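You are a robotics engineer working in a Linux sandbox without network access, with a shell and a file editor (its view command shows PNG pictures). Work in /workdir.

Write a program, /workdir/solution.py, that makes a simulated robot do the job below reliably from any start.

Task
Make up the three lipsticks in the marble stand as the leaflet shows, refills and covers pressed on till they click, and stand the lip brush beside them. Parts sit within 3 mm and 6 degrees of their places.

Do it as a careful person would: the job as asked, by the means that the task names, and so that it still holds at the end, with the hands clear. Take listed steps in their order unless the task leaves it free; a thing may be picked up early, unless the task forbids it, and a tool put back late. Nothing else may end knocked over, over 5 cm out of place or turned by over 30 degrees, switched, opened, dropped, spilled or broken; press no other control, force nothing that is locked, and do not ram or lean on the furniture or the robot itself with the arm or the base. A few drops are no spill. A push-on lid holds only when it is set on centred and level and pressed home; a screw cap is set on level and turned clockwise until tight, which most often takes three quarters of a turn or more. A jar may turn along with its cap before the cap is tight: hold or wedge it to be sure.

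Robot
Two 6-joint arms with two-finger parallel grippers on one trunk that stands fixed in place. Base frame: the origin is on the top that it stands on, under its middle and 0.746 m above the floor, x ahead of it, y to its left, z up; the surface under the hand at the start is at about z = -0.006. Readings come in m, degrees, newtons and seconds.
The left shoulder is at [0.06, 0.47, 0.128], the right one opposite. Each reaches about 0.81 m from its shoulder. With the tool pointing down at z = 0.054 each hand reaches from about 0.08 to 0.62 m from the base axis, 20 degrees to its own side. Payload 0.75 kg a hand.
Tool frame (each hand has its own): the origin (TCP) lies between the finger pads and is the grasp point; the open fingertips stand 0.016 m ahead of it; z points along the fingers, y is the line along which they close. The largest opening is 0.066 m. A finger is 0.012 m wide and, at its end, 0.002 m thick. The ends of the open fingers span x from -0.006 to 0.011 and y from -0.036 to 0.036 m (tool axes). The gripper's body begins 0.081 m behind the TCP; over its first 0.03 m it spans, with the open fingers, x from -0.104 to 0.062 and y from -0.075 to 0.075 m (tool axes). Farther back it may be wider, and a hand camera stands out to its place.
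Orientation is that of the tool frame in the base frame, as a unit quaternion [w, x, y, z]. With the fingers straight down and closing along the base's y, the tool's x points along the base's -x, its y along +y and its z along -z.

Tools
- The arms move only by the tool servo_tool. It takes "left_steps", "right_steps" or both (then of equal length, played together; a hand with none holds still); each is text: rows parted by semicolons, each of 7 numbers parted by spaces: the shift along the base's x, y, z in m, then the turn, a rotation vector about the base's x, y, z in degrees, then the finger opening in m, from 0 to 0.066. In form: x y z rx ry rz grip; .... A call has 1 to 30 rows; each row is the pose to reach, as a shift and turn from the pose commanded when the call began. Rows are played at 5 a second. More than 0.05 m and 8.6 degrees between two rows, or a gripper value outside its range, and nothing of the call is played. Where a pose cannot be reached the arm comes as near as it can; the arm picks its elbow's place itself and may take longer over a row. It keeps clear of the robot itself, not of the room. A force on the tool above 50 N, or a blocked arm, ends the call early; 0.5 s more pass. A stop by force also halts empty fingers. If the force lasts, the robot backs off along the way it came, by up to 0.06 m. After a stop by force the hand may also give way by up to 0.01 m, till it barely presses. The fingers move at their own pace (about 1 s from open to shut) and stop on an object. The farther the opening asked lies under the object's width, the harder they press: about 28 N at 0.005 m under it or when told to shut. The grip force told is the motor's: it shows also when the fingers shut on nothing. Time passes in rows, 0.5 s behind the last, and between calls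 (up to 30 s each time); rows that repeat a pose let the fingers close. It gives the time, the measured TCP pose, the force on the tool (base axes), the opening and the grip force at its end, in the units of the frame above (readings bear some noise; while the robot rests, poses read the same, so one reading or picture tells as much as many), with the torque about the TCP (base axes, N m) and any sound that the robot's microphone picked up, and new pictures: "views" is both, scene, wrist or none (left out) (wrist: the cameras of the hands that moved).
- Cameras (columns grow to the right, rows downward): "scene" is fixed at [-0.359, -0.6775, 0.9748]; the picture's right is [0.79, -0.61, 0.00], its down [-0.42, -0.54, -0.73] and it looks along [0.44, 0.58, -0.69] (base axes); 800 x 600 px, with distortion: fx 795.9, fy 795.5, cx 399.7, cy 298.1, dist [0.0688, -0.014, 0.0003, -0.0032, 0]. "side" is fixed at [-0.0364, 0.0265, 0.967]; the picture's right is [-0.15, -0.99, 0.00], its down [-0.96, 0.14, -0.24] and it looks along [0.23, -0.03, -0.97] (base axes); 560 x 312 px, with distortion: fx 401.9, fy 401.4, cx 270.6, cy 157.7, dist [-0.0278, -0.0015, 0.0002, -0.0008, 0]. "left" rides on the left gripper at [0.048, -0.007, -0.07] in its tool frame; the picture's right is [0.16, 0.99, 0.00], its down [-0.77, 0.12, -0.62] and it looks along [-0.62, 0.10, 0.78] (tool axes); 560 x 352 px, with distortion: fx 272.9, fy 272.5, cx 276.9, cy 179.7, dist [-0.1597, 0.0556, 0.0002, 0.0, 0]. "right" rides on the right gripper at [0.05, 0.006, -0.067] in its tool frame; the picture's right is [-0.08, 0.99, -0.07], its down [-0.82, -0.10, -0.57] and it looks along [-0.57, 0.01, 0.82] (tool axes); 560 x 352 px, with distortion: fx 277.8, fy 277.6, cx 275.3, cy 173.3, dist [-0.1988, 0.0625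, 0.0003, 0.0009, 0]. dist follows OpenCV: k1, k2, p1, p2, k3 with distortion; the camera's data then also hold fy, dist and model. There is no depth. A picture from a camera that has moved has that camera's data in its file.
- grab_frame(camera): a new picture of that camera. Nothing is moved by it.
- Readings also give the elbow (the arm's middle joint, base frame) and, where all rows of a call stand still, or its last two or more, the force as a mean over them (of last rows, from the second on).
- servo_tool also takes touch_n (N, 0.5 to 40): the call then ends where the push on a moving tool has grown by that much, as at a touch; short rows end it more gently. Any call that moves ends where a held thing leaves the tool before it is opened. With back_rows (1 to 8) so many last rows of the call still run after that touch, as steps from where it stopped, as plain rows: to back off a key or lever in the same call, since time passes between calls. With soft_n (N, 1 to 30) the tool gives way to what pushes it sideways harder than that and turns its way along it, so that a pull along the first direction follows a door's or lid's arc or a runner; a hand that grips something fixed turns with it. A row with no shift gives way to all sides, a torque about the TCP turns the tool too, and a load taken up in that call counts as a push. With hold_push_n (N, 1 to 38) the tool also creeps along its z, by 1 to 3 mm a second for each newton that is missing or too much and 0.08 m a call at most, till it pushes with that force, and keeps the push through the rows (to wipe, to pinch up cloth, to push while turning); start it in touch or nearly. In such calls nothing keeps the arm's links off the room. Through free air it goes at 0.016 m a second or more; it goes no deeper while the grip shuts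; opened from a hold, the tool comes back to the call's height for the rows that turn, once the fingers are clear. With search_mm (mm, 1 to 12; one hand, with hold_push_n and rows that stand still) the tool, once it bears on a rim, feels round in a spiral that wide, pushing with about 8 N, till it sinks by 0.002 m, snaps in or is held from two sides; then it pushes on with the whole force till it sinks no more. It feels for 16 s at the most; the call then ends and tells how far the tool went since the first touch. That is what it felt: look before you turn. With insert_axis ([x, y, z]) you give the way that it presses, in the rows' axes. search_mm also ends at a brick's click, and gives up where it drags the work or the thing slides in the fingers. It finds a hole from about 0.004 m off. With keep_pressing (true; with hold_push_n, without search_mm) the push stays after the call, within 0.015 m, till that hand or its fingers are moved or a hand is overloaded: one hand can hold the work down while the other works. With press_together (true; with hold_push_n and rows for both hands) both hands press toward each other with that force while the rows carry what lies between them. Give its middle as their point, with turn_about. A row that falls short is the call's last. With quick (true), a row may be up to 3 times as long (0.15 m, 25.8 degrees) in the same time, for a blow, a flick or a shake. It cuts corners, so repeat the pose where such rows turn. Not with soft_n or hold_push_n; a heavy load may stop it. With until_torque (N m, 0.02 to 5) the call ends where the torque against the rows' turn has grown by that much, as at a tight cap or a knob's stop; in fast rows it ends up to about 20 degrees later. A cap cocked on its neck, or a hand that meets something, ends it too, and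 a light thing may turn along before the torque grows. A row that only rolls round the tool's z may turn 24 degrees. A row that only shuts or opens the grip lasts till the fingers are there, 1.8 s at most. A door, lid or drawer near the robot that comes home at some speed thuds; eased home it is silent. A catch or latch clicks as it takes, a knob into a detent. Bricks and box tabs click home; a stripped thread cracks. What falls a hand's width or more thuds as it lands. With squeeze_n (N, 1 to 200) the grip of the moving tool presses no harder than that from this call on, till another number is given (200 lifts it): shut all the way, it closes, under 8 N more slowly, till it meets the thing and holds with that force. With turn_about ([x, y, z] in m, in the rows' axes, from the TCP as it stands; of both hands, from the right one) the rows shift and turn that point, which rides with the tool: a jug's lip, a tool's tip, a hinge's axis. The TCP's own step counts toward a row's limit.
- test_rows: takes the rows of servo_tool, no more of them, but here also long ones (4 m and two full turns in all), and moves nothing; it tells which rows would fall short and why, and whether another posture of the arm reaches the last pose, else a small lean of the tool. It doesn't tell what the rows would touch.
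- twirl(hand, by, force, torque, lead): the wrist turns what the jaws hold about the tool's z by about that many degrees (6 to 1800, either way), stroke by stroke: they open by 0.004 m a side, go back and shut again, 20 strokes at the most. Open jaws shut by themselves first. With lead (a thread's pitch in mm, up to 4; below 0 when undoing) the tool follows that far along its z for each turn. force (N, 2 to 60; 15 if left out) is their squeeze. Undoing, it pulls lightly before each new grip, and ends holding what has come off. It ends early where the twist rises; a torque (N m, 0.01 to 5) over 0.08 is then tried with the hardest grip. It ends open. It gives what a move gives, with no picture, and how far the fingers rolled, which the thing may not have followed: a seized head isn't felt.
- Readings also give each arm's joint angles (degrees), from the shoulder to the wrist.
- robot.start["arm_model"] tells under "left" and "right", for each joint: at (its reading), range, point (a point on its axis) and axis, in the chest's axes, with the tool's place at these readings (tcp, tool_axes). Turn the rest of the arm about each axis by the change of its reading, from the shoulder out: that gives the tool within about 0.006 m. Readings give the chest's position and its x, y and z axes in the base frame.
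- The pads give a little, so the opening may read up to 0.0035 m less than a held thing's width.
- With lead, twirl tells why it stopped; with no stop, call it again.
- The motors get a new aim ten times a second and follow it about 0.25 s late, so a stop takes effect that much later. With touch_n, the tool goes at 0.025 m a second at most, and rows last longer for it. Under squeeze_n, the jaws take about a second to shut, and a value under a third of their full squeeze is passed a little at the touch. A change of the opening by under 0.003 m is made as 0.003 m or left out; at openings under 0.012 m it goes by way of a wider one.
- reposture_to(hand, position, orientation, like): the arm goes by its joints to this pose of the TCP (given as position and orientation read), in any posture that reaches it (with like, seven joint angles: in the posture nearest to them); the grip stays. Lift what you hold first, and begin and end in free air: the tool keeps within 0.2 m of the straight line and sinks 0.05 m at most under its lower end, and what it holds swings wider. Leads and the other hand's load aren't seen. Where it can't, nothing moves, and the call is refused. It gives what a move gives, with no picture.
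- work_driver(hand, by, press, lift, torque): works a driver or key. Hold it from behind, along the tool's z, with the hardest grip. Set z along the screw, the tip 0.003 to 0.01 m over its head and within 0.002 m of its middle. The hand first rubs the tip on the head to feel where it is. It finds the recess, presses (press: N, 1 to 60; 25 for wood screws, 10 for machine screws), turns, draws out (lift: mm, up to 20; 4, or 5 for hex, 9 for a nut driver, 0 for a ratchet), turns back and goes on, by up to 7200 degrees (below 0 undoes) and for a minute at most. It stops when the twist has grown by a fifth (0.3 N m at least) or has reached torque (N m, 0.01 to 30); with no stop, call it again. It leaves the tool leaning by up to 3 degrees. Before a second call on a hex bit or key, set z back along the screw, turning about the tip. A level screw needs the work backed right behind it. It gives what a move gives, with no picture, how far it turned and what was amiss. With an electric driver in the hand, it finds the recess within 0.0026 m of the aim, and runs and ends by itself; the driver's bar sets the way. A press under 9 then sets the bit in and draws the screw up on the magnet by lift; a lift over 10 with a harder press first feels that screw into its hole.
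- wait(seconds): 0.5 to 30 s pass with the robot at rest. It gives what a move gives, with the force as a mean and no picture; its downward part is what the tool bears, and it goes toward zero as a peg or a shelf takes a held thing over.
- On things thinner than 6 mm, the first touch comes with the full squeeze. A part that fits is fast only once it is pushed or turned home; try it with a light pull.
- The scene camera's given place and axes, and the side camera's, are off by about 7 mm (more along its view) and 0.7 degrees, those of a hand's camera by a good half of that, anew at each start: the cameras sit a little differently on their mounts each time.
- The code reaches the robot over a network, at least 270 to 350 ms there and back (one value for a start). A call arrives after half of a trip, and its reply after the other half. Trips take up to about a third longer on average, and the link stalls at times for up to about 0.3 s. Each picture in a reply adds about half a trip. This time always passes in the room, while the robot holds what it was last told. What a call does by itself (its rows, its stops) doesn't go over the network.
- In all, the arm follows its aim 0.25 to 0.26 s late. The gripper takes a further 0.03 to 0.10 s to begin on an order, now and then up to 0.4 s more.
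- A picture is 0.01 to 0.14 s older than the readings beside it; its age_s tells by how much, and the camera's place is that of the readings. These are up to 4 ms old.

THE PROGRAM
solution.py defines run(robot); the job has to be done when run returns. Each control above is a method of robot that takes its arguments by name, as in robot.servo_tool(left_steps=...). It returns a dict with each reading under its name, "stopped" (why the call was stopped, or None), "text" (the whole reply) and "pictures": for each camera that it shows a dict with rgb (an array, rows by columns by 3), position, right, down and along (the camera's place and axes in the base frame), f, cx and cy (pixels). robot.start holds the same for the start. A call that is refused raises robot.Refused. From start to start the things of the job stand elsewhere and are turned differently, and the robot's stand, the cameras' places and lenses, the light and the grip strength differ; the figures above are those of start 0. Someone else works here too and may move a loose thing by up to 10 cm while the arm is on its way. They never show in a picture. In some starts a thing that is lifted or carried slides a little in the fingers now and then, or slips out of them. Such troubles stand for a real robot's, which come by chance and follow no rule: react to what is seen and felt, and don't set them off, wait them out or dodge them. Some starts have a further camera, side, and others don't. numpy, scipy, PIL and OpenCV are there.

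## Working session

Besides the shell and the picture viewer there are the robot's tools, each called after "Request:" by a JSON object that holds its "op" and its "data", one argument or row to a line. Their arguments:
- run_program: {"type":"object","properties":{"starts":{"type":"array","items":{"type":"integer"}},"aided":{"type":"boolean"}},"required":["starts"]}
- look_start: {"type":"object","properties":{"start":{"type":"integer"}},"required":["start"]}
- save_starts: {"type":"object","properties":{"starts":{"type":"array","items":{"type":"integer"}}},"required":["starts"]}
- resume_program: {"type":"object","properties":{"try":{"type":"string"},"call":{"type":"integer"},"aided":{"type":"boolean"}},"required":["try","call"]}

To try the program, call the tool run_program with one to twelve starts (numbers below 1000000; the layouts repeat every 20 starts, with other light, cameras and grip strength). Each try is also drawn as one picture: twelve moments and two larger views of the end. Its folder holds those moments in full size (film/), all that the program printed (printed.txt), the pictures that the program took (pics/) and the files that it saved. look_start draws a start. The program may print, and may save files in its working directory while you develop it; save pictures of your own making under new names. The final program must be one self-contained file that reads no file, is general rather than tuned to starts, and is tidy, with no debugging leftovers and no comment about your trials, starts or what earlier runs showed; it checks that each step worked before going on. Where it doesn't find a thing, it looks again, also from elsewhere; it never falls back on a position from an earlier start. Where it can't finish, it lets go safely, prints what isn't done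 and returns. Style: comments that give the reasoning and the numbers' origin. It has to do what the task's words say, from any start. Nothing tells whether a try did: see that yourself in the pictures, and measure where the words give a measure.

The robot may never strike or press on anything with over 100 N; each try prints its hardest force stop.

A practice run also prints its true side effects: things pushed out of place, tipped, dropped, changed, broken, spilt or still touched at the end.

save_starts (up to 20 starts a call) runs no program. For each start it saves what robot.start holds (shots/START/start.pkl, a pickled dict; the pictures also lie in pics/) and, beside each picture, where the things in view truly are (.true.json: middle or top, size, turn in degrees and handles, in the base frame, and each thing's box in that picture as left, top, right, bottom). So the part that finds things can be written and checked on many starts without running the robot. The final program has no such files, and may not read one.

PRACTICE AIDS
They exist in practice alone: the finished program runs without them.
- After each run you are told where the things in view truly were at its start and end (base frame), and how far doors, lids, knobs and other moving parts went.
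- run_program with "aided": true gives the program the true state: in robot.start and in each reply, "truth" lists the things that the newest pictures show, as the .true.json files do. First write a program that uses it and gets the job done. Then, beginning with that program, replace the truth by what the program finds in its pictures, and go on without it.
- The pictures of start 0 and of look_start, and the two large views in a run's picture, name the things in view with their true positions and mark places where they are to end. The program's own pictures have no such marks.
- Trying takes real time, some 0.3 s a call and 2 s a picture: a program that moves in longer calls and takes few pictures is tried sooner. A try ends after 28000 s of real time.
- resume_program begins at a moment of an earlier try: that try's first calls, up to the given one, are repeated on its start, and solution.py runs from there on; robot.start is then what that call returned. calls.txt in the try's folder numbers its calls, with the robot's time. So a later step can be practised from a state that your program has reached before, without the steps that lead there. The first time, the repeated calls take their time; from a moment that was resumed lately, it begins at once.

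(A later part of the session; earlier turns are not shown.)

Request:
{"op": "run_program", "data": {
  "starts": [5,2,3,0],
  "aided": true
}}

```text
start 5: the program ran to its end; ended at 1465 s after 727 calls; force stops 0; side effects: none; picture: runs/010_start5/film.png
truly, at the start (base frame, m): marble lipstick stand middle [0.226, 0.013, 0.006], turned -18.0 degrees; lipstick case middle [0.35, 0.219, 0.016], turned 30.0 degrees; lipstick case middle [0.178, 0.195, 0.016], turned 72.0 degrees; lipstick case middle [0.188, 0.118, 0.01], turned 96.0 degrees; lip brush middle [0.349, -0.084, 0.046], turned -19.0 degrees; lipstick refill middle [0.355, -0.001, 0.021], turned 33.0 degrees; lipstick cover middle [0.379, -0.184, 0.009], turned 2.0 degrees; lipstick refill middle [0.352, -0.042, 0.021], turned 62.0 degrees; lipstick cover middle [0.173, -0.174, 0.009], turned 171.0 degrees; lipstick refill middle [0.358, 0.04, 0.021], turned 30.0 degrees; lipstick cover middle [0.283, -0.194, 0.009], turned -114.0 degrees; refill rack middle [0.353, -0.022, 0.001], turned -94.0 degrees; case board middle [0.263, 0.19, -0.005], turned -85.0 degrees; lipstick leaflet middle [0.547, -0.04, 0.124], turned -88.0 degrees; cover board middle [0.277, -0.176, -0.005], turned -93.0 degrees
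truly, at the end (base frame, m): marble lipstick stand middle [0.231, 0.013, 0.006], turned -22.0 degrees; lipstick case middle [0.179, 0.035, 0.023], turned 158.0 degrees; lipstick case middle [0.216, 0.02, 0.023], turned -112.0 degrees; lipstick case middle [0.253, 0.004, 0.023], turned -23.0 degrees; lip brush middle [0.286, -0.009, 0.05], turned -79.0 degrees; lipstick refill middle [0.179, 0.035, 0.052], turned 73.0 degrees; lipstick cover middle [0.179, 0.035, 0.058], turned -22.0 degrees; lipstick refill middle [0.216, 0.02, 0.052], turned 135.0 degrees; lipstick cover middle [0.216, 0.02, 0.058], turned -22.0 degrees; lipstick refill middle [0.253, 0.004, 0.052], turned 70.0 degrees; lipstick cover middle [0.253, 0.004, 0.058], turned -25.0 degrees; cover board middle [0.277, -0.176, -0.005], turned -93.0 degrees; case board middle [0.263, 0.19, -0.005], turned -85.0 degrees
Trying again: the black brush is not home.
real 1342s

start 2: the program ran to its end; ended at 1784 s after 779 calls; force stops 0; side effects: none; picture: runs/010_start2/film.png
truly, at the start (base frame, m): marble lipstick stand middle [0.253, -0.047, 0.009], turned 137.0 degrees; lipstick case middle [0.359, 0.084, 0.017], turned -154.0 degrees; lipstick case middle [0.432, 0.127, 0.02], turned -130.0 degrees; lipstick case middle [0.306, 0.09, 0.014], turned -115.0 degrees; lip brush middle [0.418, -0.134, 0.053], turned 35.0 degrees; lipstick refill middle [0.37, -0.034, 0.002], turned 84.0 degrees; lipstick cover middle [0.254, -0.214, 0.013], turned 93.0 degrees; lipstick refill middle [0.442, 0.0, 0.026], turned -132.0 degrees; lipstick cover middle [0.191, -0.186, 0.012], turned 174.0 degrees; lipstick refill middle [0.434, -0.045, 0.026], turned -77.0 degrees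; lipstick cover middle [0.396, -0.214, 0.013], turned -14.0 degrees; case board middle [0.325, 0.146, -0.003], turned -96.0 degrees; refill rack middle [0.43, -0.067, 0.004], turned -100.0 degrees; cover board middle [0.302, -0.22, -0.003], turned -96.0 degrees; lipstick leaflet middle [0.593, -0.014, 0.127], turned -94.0 degrees
truly, at the end (base frame, m): marble lipstick stand middle [0.369, 0.086, 0.009], turned -151.0 degrees; lipstick case middle [0.423, 0.116, 0.028], turned -61.0 degrees; lipstick case middle [0.386, 0.095, 0.028], turned 29.0 degrees; lipstick case middle [0.348, 0.074, 0.028], turned 29.0 degrees; lip brush middle [0.418, -0.134, 0.053], turned 33.0 degrees; lipstick refill middle [0.496, 0.084, 0.002], turned 178.0 degrees; lipstick cover middle [0.254, -0.214, 0.013], turned 93.0 degrees; lipstick refill middle [0.386, 0.095, 0.059], turned 17.0 degrees; lipstick cover middle [0.191, -0.186, 0.012], turned 174.0 degrees; lipstick refill middle [0.348, 0.074, 0.059], turned 0.0 degrees; lipstick cover middle [0.396, -0.214, 0.013], turned -14.0 degrees; cover board middle [0.302, -0.22, -0.003], turned -96.0 degrees; case board middle [0.328, 0.185, -0.003], turned -78.0 degrees
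Trying again: the white case is no longer where it was.
Trying again: no hand gets at the red refill.
Trying again: a refill is not to be seen.
Trying again: a refill is not to be seen.
Trying again: no hand gets at the red refill.
Trying again: a refill is not to be seen.
Trying again: no hand gets at the red refill.
Trying again: a refill is not to be seen.
Giving up: 7 attempts at the refills were not enough.
Not done: 1 refill(s) not in place.
Not done: 3 cover(s) not in place.
Not done: 1 brush(s) not in place.
real 1478s

start 3: the program ran to its end; ended at 1343 s after 649 calls; force stops 0; side effects: none; picture: runs/010_start3/film.png
truly, at the start (base frame, m): marble lipstick stand middle [0.182, -0.014, 0.01], turned 91.0 degrees; lipstick case middle [0.319, 0.211, 0.021], turned 119.0 degrees; lipstick case middle [0.367, 0.104, 0.007], turned 77.0 degrees; lipstick case middle [0.367, 0.2, 0.021], turned 120.0 degrees; lip brush middle [0.37, -0.082, 0.055], turned 95.0 degrees; lipstick refill middle [0.4, 0.054, 0.027], turned 176.0 degrees; lipstick cover middle [0.32, -0.198, 0.013], turned -3.0 degrees; lipstick refill middle [0.38, -0.037, 0.027], turned 107.0 degrees; lipstick cover middle [0.173, -0.136, 0.007], turned -3.0 degrees; lipstick refill middle [0.313, -0.003, 0.002], turned 69.0 degrees; lipstick cover middle [0.18, -0.22, 0.013], turned 175.0 degrees; refill rack middle [0.385, -0.014, 0.005], turned -102.0 degrees; lipstick leaflet middle [0.55, -0.049, 0.127], turned -93.0 degrees; case board middle [0.289, 0.181, -0.002], turned -95.0 degrees; cover board middle [0.226, -0.208, -0.002], turned -87.0 degrees
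truly, at the end (base frame, m): marble lipstick stand middle [0.185, -0.005, 0.01], turned 90.0 degrees; lipstick case middle [0.185, -0.067, 0.03], turned 0.0 degrees; lipstick case middle [0.185, -0.023, 0.03], turned -1.0 degrees; lipstick case middle [0.185, 0.021, 0.03], turned -91.0 degrees; lip brush middle [0.185, 0.062, 0.059], turned 138.0 degrees; lipstick refill middle [0.185, -0.067, 0.061], turned -77.0 degrees; lipstick cover middle [0.185, -0.067, 0.068], turned -179.0 degrees; lipstick refill middle [0.185, -0.023, 0.061], turned -13.0 degrees; lipstick cover middle [0.185, -0.023, 0.068], turned -1.0 degrees; lipstick refill middle [0.185, 0.021, 0.061], turned -39.0 degrees; lipstick cover middle [0.185, 0.021, 0.068], turned -1.0 degrees; cover board middle [0.226, -0.208, -0.002], turned -87.0 degrees; case board middle [0.289, 0.18, -0.002], turned -95.0 degrees
real 1227s

start 0: the program ran to its end; ended at 3360 s after 1459 calls; force stops 3, the hardest at 91 N; side effects: lip brush is still touched; picture: runs/010_start0/film.png
truly, at the start (base frame, m): marble lipstick stand middle [0.157, -0.012, 0.009], turned 0.0 degrees; lipstick case middle [0.15, 0.177, 0.019], turned 163.0 degrees; lipstick case middle [0.349, 0.148, 0.019], turned 79.0 degrees; lipstick case middle [0.249, 0.149, 0.019], turned 122.0 degrees; lip brush middle [0.302, -0.077, 0.052], turned -180.0 degrees; lipstick refill middle [0.36, -0.011, 0.001], turned -104.0 degrees; lipstick cover middle [0.18, -0.123, 0.009], turned 92.0 degrees; lipstick refill middle [0.307, -0.032, 0.026], turned 13.0 degrees; lipstick cover middle [0.134, -0.177, 0.012], turned 124.0 degrees; lipstick refill middle [0.318, 0.057, 0.026], turned 50.0 degrees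; lipstick cover middle [0.265, -0.153, 0.012], turned 96.0 degrees; lipstick leaflet middle [0.515, 0.045, 0.126], turned -93.0 degrees; refill rack middle [0.31, -0.01, 0.004], turned -97.0 degrees; case board middle [0.246, 0.17, -0.003], turned -94.0 degrees; cover board middle [0.214, -0.185, -0.003], turned -88.0 degrees
truly, at the end (base frame, m): marble lipstick stand middle [0.158, 0.041, 0.009], turned 15.0 degrees; lipstick case middle [0.099, 0.025, 0.028], turned -75.0 degrees; lipstick case middle [0.14, 0.036, 0.028], turned -76.0 degrees; lipstick case middle [0.181, 0.046, 0.028], turned -76.0 degrees; lip brush middle [0.322, 0.482, 0.302], turned 104.0 degrees; lipstick refill middle [0.099, 0.025, 0.058], turned 63.0 degrees; lipstick cover middle [0.099, 0.025, 0.065], turned 15.0 degrees; lipstick refill middle [0.14, 0.036, 0.058], turned -150.0 degrees; lipstick cover middle [0.14, 0.036, 0.065], turned 13.0 degrees; lipstick refill middle [0.181, 0.046, 0.058], turned -68.0 degrees; lipstick cover middle [0.181, 0.046, 0.065], turned 14.0 degrees; case board middle [0.247, 0.171, -0.003], turned -95.0 degrees
Trying again: a refill is not to be seen.
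Trying again: a refill is not to be seen.
Trying again: the fingers missed the navy cover.
Trying again: stopped in row 10 (right hand): the force on the tool passed its limit at 52 N (the readings are from after the stop); the commanded pose is now the measured one.
Trying again: stopped in row 9 (right hand): the force on the tool passed its limit at 91 N (the readings are from after the stop); the commanded pose is now the measured one.
Trying again: a brush is not to be seen.
Trying again: the black brush is not home.
Trying again: a brush is not to be seen.
Trying again: the black brush is not home.
Trying again: a brush is not to be seen.
Trying again: the stand has moved.
Trying again: there is no place for the black brush.
Giving up: 7 attempts at the brushs were not enough.
Not done: 1 brush(s) not in place.
real 2983s
```

```bash
cd /workdir; ls; ls runs | tail -20; wc -l src/*; cat say.sh mk.sh build.sh
```

```text
build.sh
dev
mk.sh
pics
runs
say.sh
shots
solution.py
src
start0
truth.txt
v
005_start5
007_start0
007_start1
007_start12
007_start14
007_start17
007_start2
007_start3
007_start5
007_start7
007_start8
008_start2
008_start5
009_start13
009_start5
009_start9
010_start0
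010_start2
010_start3
010_start5
   94 src/10_geometry.py
   68 src/20_kinematics.py
  158 src/30_shapes.py
   95 src/35_measures.py
  102 src/40_pictures.py
  135 src/45_fitting.py
   60 src/50_stand.py
  186 src/52_parts.py
   37 src/53_leaflet.py
   48 src/55_calibration.py
  160 src/60_arm.py
  167 src/65_room.py
  160 src/70_survey.py
  118 src/75_plan.py
   63 src/80_handling.py
  145 src/85_inserting.py
  125 src/90_job.py
 1921 total
#!/bin/sh
# usage: say.sh RUN_START [grep pattern]
f=/workdir/runs/$(echo $1 | sed 's/_/_start/')/say.txt; echo "== $1"; grep -E "${2:-.}" $f | sed -E 's/^\[([0-9]+) [0-9]+s\]/\1/; s/; the commanded pose is now the measured one//' | cut -c1-${3:-330}
#!/bin/sh
# usage: mk.sh [dev files...] -> solution.py
cd /workdir; ./build.sh; cat dev/lib.py "$@" > solution.py; python -c "import solution"
#!/bin/sh
# usage: build.sh [extra]  -> dev/lib.py from src
cd /workdir; cat src/[0-9]*.py > dev/lib.py
```

```bash
cd /workdir; cat src/10_geometry.py src/20_kinematics.py src/30_shapes.py src/35_measures.py
```

```text
import itertools
from contextlib import suppress
from dataclasses import dataclass

import cv2
import numpy as np
from scipy.ndimage import gaussian_filter, gaussian_filter1d, maximum_filter, maximum_filter1d
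from scipy.optimize import least_squares
from scipy.spatial.distance import cdist
from scipy.spatial.transform import Rotation

MM = 1e-3
DEG = np.pi / 180
UP = np.array([0.0, 0.0, 1.0])


class Trouble(Exception):
    """A step did not work out; the message says how."""


# ---------------------------------------------------------------------------
# Poses (4 x 4 matrices)
# ---------------------------------------------------------------------------

def turn(vector):
    return cv2.Rodrigues(np.array(vector, float))[0]


def rot_x(angle):
    return turn([angle, 0, 0])


def rot_y(angle):
    return turn([0, angle, 0])


def rot_z(angle):
    return turn([0, 0, angle])


def pose(position=(0, 0, 0), axes=np.eye(3)):
    T = np.eye(4)
    T[:3, :3], T[:3, 3] = axes, position
    return T


def inverse(T):
    return np.linalg.inv(T)


def carry(T, points):
    return np.asarray(points) @ T[:3, :3].T + T[:3, 3]


def shifted(T, shift):
    T = T.copy()
    T[..., :3, 3] += shift
    return T


def nudged(T, twist):
    """T shifted by twist[:3] and turned about its own origin by twist[3:]."""
    return pose(T[:3, 3] + twist[:3], turn(twist[3:]) @ T[:3, :3])


def twist_between(A, B):
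    """The twist that nudges A into B."""
    return np.r_[B[:3, 3] - A[:3, 3], Rotation.from_matrix(B[:3, :3] @ A[:3, :3].T).as_rotvec()]


def length(vectors):
    return np.linalg.norm(vectors, axis=-1)


def unit(vectors):
    return vectors / np.maximum(length(vectors), 1e-12)[..., None]


def heading(vector):
    return np.arctan2(vector[1], vector[0])


def wrapped(angle):
    return (angle + np.pi) % (2 * np.pi) - np.pi


def lean(T):
    """The angle between a pose's z axis and the vertical."""
    return np.arccos(np.clip(T[2, 2], -1, 1))


def lattice(*axes):
    """All combinations of the given values, one to a row."""
    return np.stack(np.meshgrid(*axes, indexing="ij"), -1).reshape(-1, len(axes))


# ---------------------------------------------------------------------------
# Kinematics. Joints: waist, shoulder, elbow, forearm roll, wrist, tool roll.
# ---------------------------------------------------------------------------

# Link lengths and joint ranges follow from robot.start["arm_model"]. The ranges
# are narrowed to keep off the stops, the stretched elbow (11 degrees) and the
# straight wrist, where small moves of the tool need large ones of the joints.
UPPER_ARM = np.array([0.05955, 0.0, 0.3])
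FOREARM = 0.3
HAND = 0.1997
JOINT_LOW = np.array([-130, -90, 22, -110, 14, -169]) * DEG
JOINT_HIGH = np.array([130, 66, 165, 110, 122, 169]) * DEG


def joint_frames(q):
    """The origin and axes behind each joint, measured from the shoulder."""
    waist = rot_z(q[0])
    upper = waist @ rot_y(q[1])
    fore = upper @ rot_y(q[2])
    rolled = fore @ rot_z(q[3])
    bent = rolled @ rot_y(q[4])
    elbow = upper @ UPPER_ARM
    wrist = elbow + FOREARM * fore[:, 2]
    origins = np.array([0 * elbow, 0 * elbow, elbow, wrist, wrist, wrist + HAND * bent[:, 2]])
    return origins, [waist, upper, fore, rolled, bent, bent @ rot_z(q[5])]


def forward(q):
    origins, axes = joint_frames(q)
    return pose(origins[-1], axes[-1])


def jacobian(q):
    """The tool's twist for each joint's turn, one to a column."""
    origins, axes = joint_frames(q)
    about = np.array([R[:, k] for R, k in zip(axes, (2, 1, 1, 2, 1, 2))])
    return np.c_[np.cross(about, origins[-1] - origins), about].T


def backward(T):
    """Joint angles (elbow up, wrist bent down) for one or many poses; NaN if too far."""
    R = T[..., :3, :3]
    wrist = T[..., :3, 3] - HAND * R[..., 2]
    upper, crook = length(UPPER_ARM), np.arctan2(UPPER_ARM[0], UPPER_ARM[2])
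    cosine = (length(wrist) ** 2 - upper ** 2 - FOREARM ** 2) / (2 * upper * FOREARM)
    bend = np.where(abs(cosine) < 1, np.arccos(np.clip(cosine, -1, 1)), np.nan)
    waist = np.arctan2(wrist[..., 1], wrist[..., 0])
    slope = (np.arctan2(length(wrist[..., :2]), wrist[..., 2])
             - np.arctan2(FOREARM * np.sin(bend), upper + FOREARM * np.cos(bend)))
    out = np.stack([np.cos(waist), np.sin(waist), 0 * waist], -1)
    fore_z = out * np.sin(slope + bend)[..., None] + UP * np.cos(slope + bend)[..., None]
    fore_y = np.cross(UP, out)
    M = np.stack([np.cross(fore_y, fore_z), fore_y, fore_z], -2) @ R
    return np.stack([waist, slope - crook, bend + crook, np.arctan2(M[..., 1, 2], M[..., 0, 2]),
                     np.arccos(np.clip(M[..., 2, 2], -1, 1)),
                     np.arctan2(M[..., 2, 1], -M[..., 2, 0])], -1)


def joint_margin(q):
    """How far the worst joint is inside its range; negative if outside or out of reach."""
    return np.nan_to_num(np.minimum(q - JOINT_LOW, JOINT_HIGH - q).min(-1), nan=-1.0)


def pointing_down(yaw, tilt=0.0):
    """Tool axes with the camera looking toward `yaw`; `tilt` swings the camera's side up."""
    return rot_z(yaw) @ rot_y(np.pi + tilt)


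# ---------------------------------------------------------------------------
# Shapes. A thing is a few square or round solids, with marks on them: points
# along its edges, and points on its faces that tell their paint.
# ---------------------------------------------------------------------------

# A round side makes an edge only where it turns away from the eye.
ROUND, SHARP, LACQUER, WAX, GOLD, BLACK = range(6)


class Shape:
    """Built in mm, kept in m. A mark is a row of: place, direction, the outward
    normals of the two faces that meet there, and its sort."""

    def __init__(self, spacing):
        self.spacing = spacing
        self.solids = []
        self.marks = np.zeros((0, 13))

    @property
    def radius(self):
        return max(length(abs(middle) + half) for middle, half, _ in self.solids)

    def _add(self, places, direction, face_a, face_b, sort):
        columns = np.broadcast_arrays(places * MM, direction, face_a, face_b)
        self.marks = np.r_[self.marks, np.c_[np.hstack(columns), np.full(len(places), sort)]]
        return self

    def line(self, a, b, face_a=UP, face_b=UP, sort=SHARP):
        a, b = np.array(a, float), np.array(b, float)
        count = max(1, round(length(b - a) / self.spacing / (1 if sort <= SHARP else 2)))
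        shares = (np.arange(count) + 1)[:, None] / (count + 1)
        return self._add(a + (b - a) * shares, unit(b - a), face_a, face_b, sort)

    def square(self, half_x, half_y, z, facing, x=0, y=0, drawn=False):
        """A level rim. `facing` is 1 or -1 on a top or bottom and 0 for a band
        round the sides; a `drawn` one lies within the top or bottom."""
        corners = np.array([[1, 1, 0], [-1, 1, 0], [-1, -1, 0], [1, -1, 0]]) * [half_x, half_y, 0]
        for a, b in zip(corners, np.roll(corners, -1, 0)):
            side = unit(a + b)
            self.line(a + [x, y, z], b + [x, y, z],
                      facing * UP if drawn else side, facing * UP if facing else side)
        return self

    def circle(self, radius, z, facing, x=0, drawn=False):
        sides = spokes(max(8, round(2 * np.pi * radius / self.spacing)))
        return self._add(sides * radius + [x, 0, z], np.cross(UP, sides),
                         facing * UP if drawn else sides, facing * UP if facing else sides, SHARP)

    def solid(self, half_x, half_y, low, high, is_round=False):
        self.solids.append((UP * (low + high) / 2 * MM,
                            np.array([half_x, half_y, (high - low) / 2]) * MM, is_round))
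        return self

    def block(self, half_x, half_y, low, high, paint=None):
        for sx, sy in itertools.product((-1, 1), repeat=2):
            self.line([sx * half_x, sy * half_y, low], [sx * half_x, sy * half_y, high],
                      np.array([sx, 0, 0]), np.array([0, sy, 0]))
        for side, share in itertools.product(spokes(4), (-0.6, 0, 0.6)) if paint else ():
            foot = (side + share * np.cross(UP, side)) * half_x
            self.line(foot + low * UP, foot + high * UP, side, side, paint)
        return self.solid(half_x, half_y, low, high)

    def end(self, half, z, facing, paint):
        spread = np.array([-0.6, 0, 0.6]) * half
        return self._add(lattice(spread, spread, [z]), UP, facing * UP, facing * UP, paint)

    def rod(self, low_radius, high_radius, low, high, paint=None):
        half_step = rot_z(np.pi / 24)
        for number, side in enumerate(spokes(24)):
            ends = side * low_radius + low * UP, side * high_radius + high * UP
            self.line(*ends, half_step @ side, half_step.T @ side, ROUND)
            if paint and number % 4 == 0:
                self.line(*ends, side, side, paint)
        for share in (0.25, 0.75) if low_radius != high_radius else (0.5,):
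            radius, z = low_radius + share * (high_radius - low_radius), low + share * (high - low)
            half = min(share, 1 - share) * (high - low)
            self.solid(radius, radius, z - half, z + half, is_round=True)
        return self


def spokes(count):
    angles = np.arange(count) * 2 * np.pi / count
    return np.c_[np.cos(angles), np.sin(angles), np.zeros(count)]


class Thing:
    """A shape at a pose. `size` is this set's factor on the nominal measures."""

    def __init__(self, kind, T, size=1.0, colour=None):
        self.kind, self.pose, self.size, self.colour = kind, T, size, colour
        self.shape = SHAPES[kind]
        self.match, self.shade = 0.0, np.ones(3)

    def __str__(self):
        return f"{self.colour} {self.kind}" if self.colour else self.kind

    @property
    def place(self):
        return self.pose[:3, 3]

    @property
    def skin(self):
        return self.point(self.shape.marks[:, :3])

    def at(self, T):
        return Thing(self.kind, T, self.size, self.colour)

    def point(self, nominal):
        return carry(self.pose, np.asarray(nominal) * self.size)

    def nominal(self, points):
        return (points - self.place) @ self.pose[:3, :3] / self.size

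    def distance(self, points):
        """How far each point is from the surface; negative inside."""
        local = self.nominal(points)
        nearest = np.inf
        for middle, half, is_round in self.shape.solids:
            beyond = abs(local - middle) - half
            if is_round:
                beyond = np.stack([length(local[..., :2]) - half[0], beyond[..., 2]], -1)
            nearest = np.minimum(
                nearest, length(np.maximum(beyond, 0)) + np.minimum(beyond.max(-1), 0))
        return nearest * self.size

    def overlaps(self, other):
        return other.distance(np.r_[self.skin, [self.place]]).min() < -4 * MM

    def hides(self, eye, points, swell=-0.4 * MM):
        """Which points it hides from the eye. It is shrunk a little so that it
        does not hide its own marks."""
        start = self.nominal(eye)
        rays = self.nominal(points) - start + 1e-12
        hidden = np.zeros(len(points), bool)
        for middle, half, is_round in self.shape.solids:
            a, b = (middle - half - swell - start) / rays, (middle + half + swell - start) / rays
            enter = np.maximum(np.minimum(a, b).max(1), 0)
            leave = np.minimum(np.maximum(a, b).min(1), 1)
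            hit = enter < leave
            if is_round:
                closest = np.clip(-(rays[:, :2] @ start[:2]) / length(rays[:, :2]) ** 2, enter, leave)
                hit &= length(start[:2] + rays[:, :2] * closest[:, None]) < half[0] + swell
            hidden |= hit
        return hidden

    def marks_seen_from(self, eye, others=()):
        """Nominal places, directions in the room and sorts of the marks in sight."""
        marks = self.shape.marks
        sight, sorts = unit(self.nominal(eye) - marks[:, :3]), marks[:, 12]
        a, b = (sight * marks[:, 6:9]).sum(1), (sight * marks[:, 9:12]).sum(1)
        # Paint seen at a grazing angle is blurred into what lies beside it.
        marks = marks[np.select([sorts == ROUND, sorts == SHARP],
                                [a * b < 0, np.maximum(a, b) > 0], a > 0.3)]
        for thing in (self, *others):
            marks = marks[~thing.hides(eye, self.point(marks[:, :3]))]
        return marks[:, :3], marks[:, 3:6] @ self.pose[:3, :3].T, marks[:, 12].astype(int)


# ---------------------------------------------------------------------------
# The set's design, in mm, measured in calibrated close-ups. All of it grows by
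# one factor, which the stand tells. A part's origin is its middle and its z
# points up once it is in its place; a block's origin is the middle of its top.
# ---------------------------------------------------------------------------

STAND_HALF, STAND_HEIGHT = (85, 35), 30
POCKETS, BRUSH_HOLE = (-60, -18, 24), 62.5          # along the stand
RACK_HALF, RACK_HEIGHT = (88, 24), 20
RACK_HOLES, RACK_DEPTH = (-66, -22, 22, 66), 16
BOARD = 6                                           # the boards' thickness
HALF_LENGTH = {"case": 19.5, "refill": 27.5, "cover": 26, "brush": 53.5}
# A seated part's middle above the stand's top, and how far it has gone past the rim that takes it.
SEAT_HEIGHT = {"case": 3.5, "refill": 33.3, "cover": 40, "brush": 29.5}
SEAT_DEPTH = {"case": 16, "refill": 17.2, "cover": 9, "brush": 24}


def stand_shape():
    shape = Shape(5).block(*STAND_HALF, -STAND_HEIGHT, 0).square(*STAND_HALF, 0, 1)
    for x in POCKETS:
        shape.square(13.2, 13.2, 0, 1, x=x, drawn=True)
    return shape.circle(5.6, 0, 1, x=BRUSH_HOLE, drawn=True)


def rack_shape():
    shape = Shape(5).block(*RACK_HALF, -RACK_HEIGHT, 0).square(*RACK_HALF, 0, 1)
    for x in RACK_HOLES:
        shape.circle(6.5, 0, 1, x=x, drawn=True)
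    return shape


# The leaflet is an A3 sheet that leans back. Measured from its middle: the three
# covers in its view from above, and the three refills in its third step.
LEAFLET_HALF, LEAFLET_SLOPE = (210, 150), 62 * DEG
DRAWN_COVERS = ((75.5, -84), (109.5, -84), (143.5, -84))
DRAWN_REFILLS = ((21.5, 71), (41, 67.5), (60, 64))


def leaflet_shape():
    shape = Shape(8).solid(*LEAFLET_HALF, -100, 0).square(*LEAFLET_HALF, 0, 1, drawn=True)
    for x, y in DRAWN_COVERS:
        shape.square(11, 11, 0, 1, x, y, drawn=True)
    return shape.square(69, 29, 0, 1, 124, -84, drawn=True)


SHAPES = {
    "leaflet": leaflet_shape(),
    "stand": stand_shape(),
    "rack": rack_shape(),
    # The camera pole at the robot's middle, and the foot of each arm.
    "pole": Shape(20).rod(55, 55, 0, 75).solid(30, 30, 75, 600, is_round=True),
    "foot": Shape(20).block(115, 110, 0, 150).square(115, 110, 0, -1),
    # A lacquered body under a gold collar with a round bore.
    "case": (Shape(2.5).block(11.8, 11.8, -19.5, 10.7, LACQUER).end(11.8, -19.5, -1, LACQUER)
             .square(11.8, 11.8, -19.5, -1).square(11.8, 11.8, 10.7, 1)
             .block(9, 9, 10.7, 19.5, GOLD).square(9, 9, 10.7, 0).square(9, 9, 19.5, 1)
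             .circle(7.3, 19.5, 1, drawn=True)),
    # A lacquered cap with a gold band round its mouth.
    "cover": (Shape(2.5).block(12, 12, -23, 26, LACQUER).end(12, 26, 1, LACQUER).square(12, 12, 26, 1)
              .block(12, 12, -26, -23, GOLD).square(12, 12, -23, 0).square(12, 12, -26, -1)
              .square(10, 10, -26, -1, drawn=True).end(10, -26, -1, BLACK)),
    # A gold stem, a sleeve in the wax's shade, a gold ring and the wax.
    "refill": (Shape(2).rod(5.8, 5.8, -27.5, -10.3, GOLD).circle(5.8, -27.5, -1)
               .rod(7.4, 7.4, -10.3, 7.5, WAX).circle(7.4, -10.3, -1)
               .solid(7.4, 7.4, 7.5, 9.4, is_round=True).circle(7.4, 7.5, 0).circle(7.4, 9.4, 1)
               .circle(5.9, 9.4, 0).rod(5.9, 5.9, 9.4, 21, WAX)
               .solid(4.5, 4.5, 21, 26, is_round=True).end(4, 26, 1, WAX)),
    "brush": (Shape(3).rod(4.5, 6.2, -53.5, 15, BLACK).rod(5, 5, 15, 37, GOLD).circle(5.5, 15, 1)
              .rod(4, 3, 37, 52)),
}

# A finger's cross-sections, as the other hand's camera shows them (tool axes, mm):
# z, x from and to, y from and to (beyond half the opening).
FINGER_SECTIONS = np.array([[15.5, -1, 9, 0, 1.5], [-33, -20, 22, 3.5, 23], [-52, -27, 27, 5, 26],
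                            [-80, -24, 24, 6, 26]])
FINGER = np.concatenate([lattice(s[1:3], s[3:5], s[:1]) for s in FINGER_SECTIONS]) * MM
PINCH = np.array([4, 0, 13]) * MM   # the fingers toe in, so they hold at their very tips


def finger_balls():
    """A finger's surface as balls (x, y, z, radius) that swell toward its root."""
    balls = []
    for z in (15.5, 11, 6, 0, -7, -15, -24, -33, -43, -52, -66, -80):
        x0, x1, y0, y1 = (np.interp(-z, -FINGER_SECTIONS[:, 0], c) for c in FINGER_SECTIONS.T[1:])
        balls.append(lattice(np.linspace(x0, x1, 3 if z > -10 else 5), [y0, y1], [z], [(15.5 - z) / 25]))
    return np.concatenate(balls) * MM


FINGER_BALLS = finger_balls()
# The fingers' rail, the housing that stands out opposite the camera, and the wrist.
BODY_BALLS = np.r_[lattice([-11, 7], np.linspace(-62, 62, 6), [-95], [24]),
                   lattice([-92, -52], [-10, 10], [-107, -128], [22]),
                   lattice([0], [0], [-130, -165, -200], [45])] * MM
```

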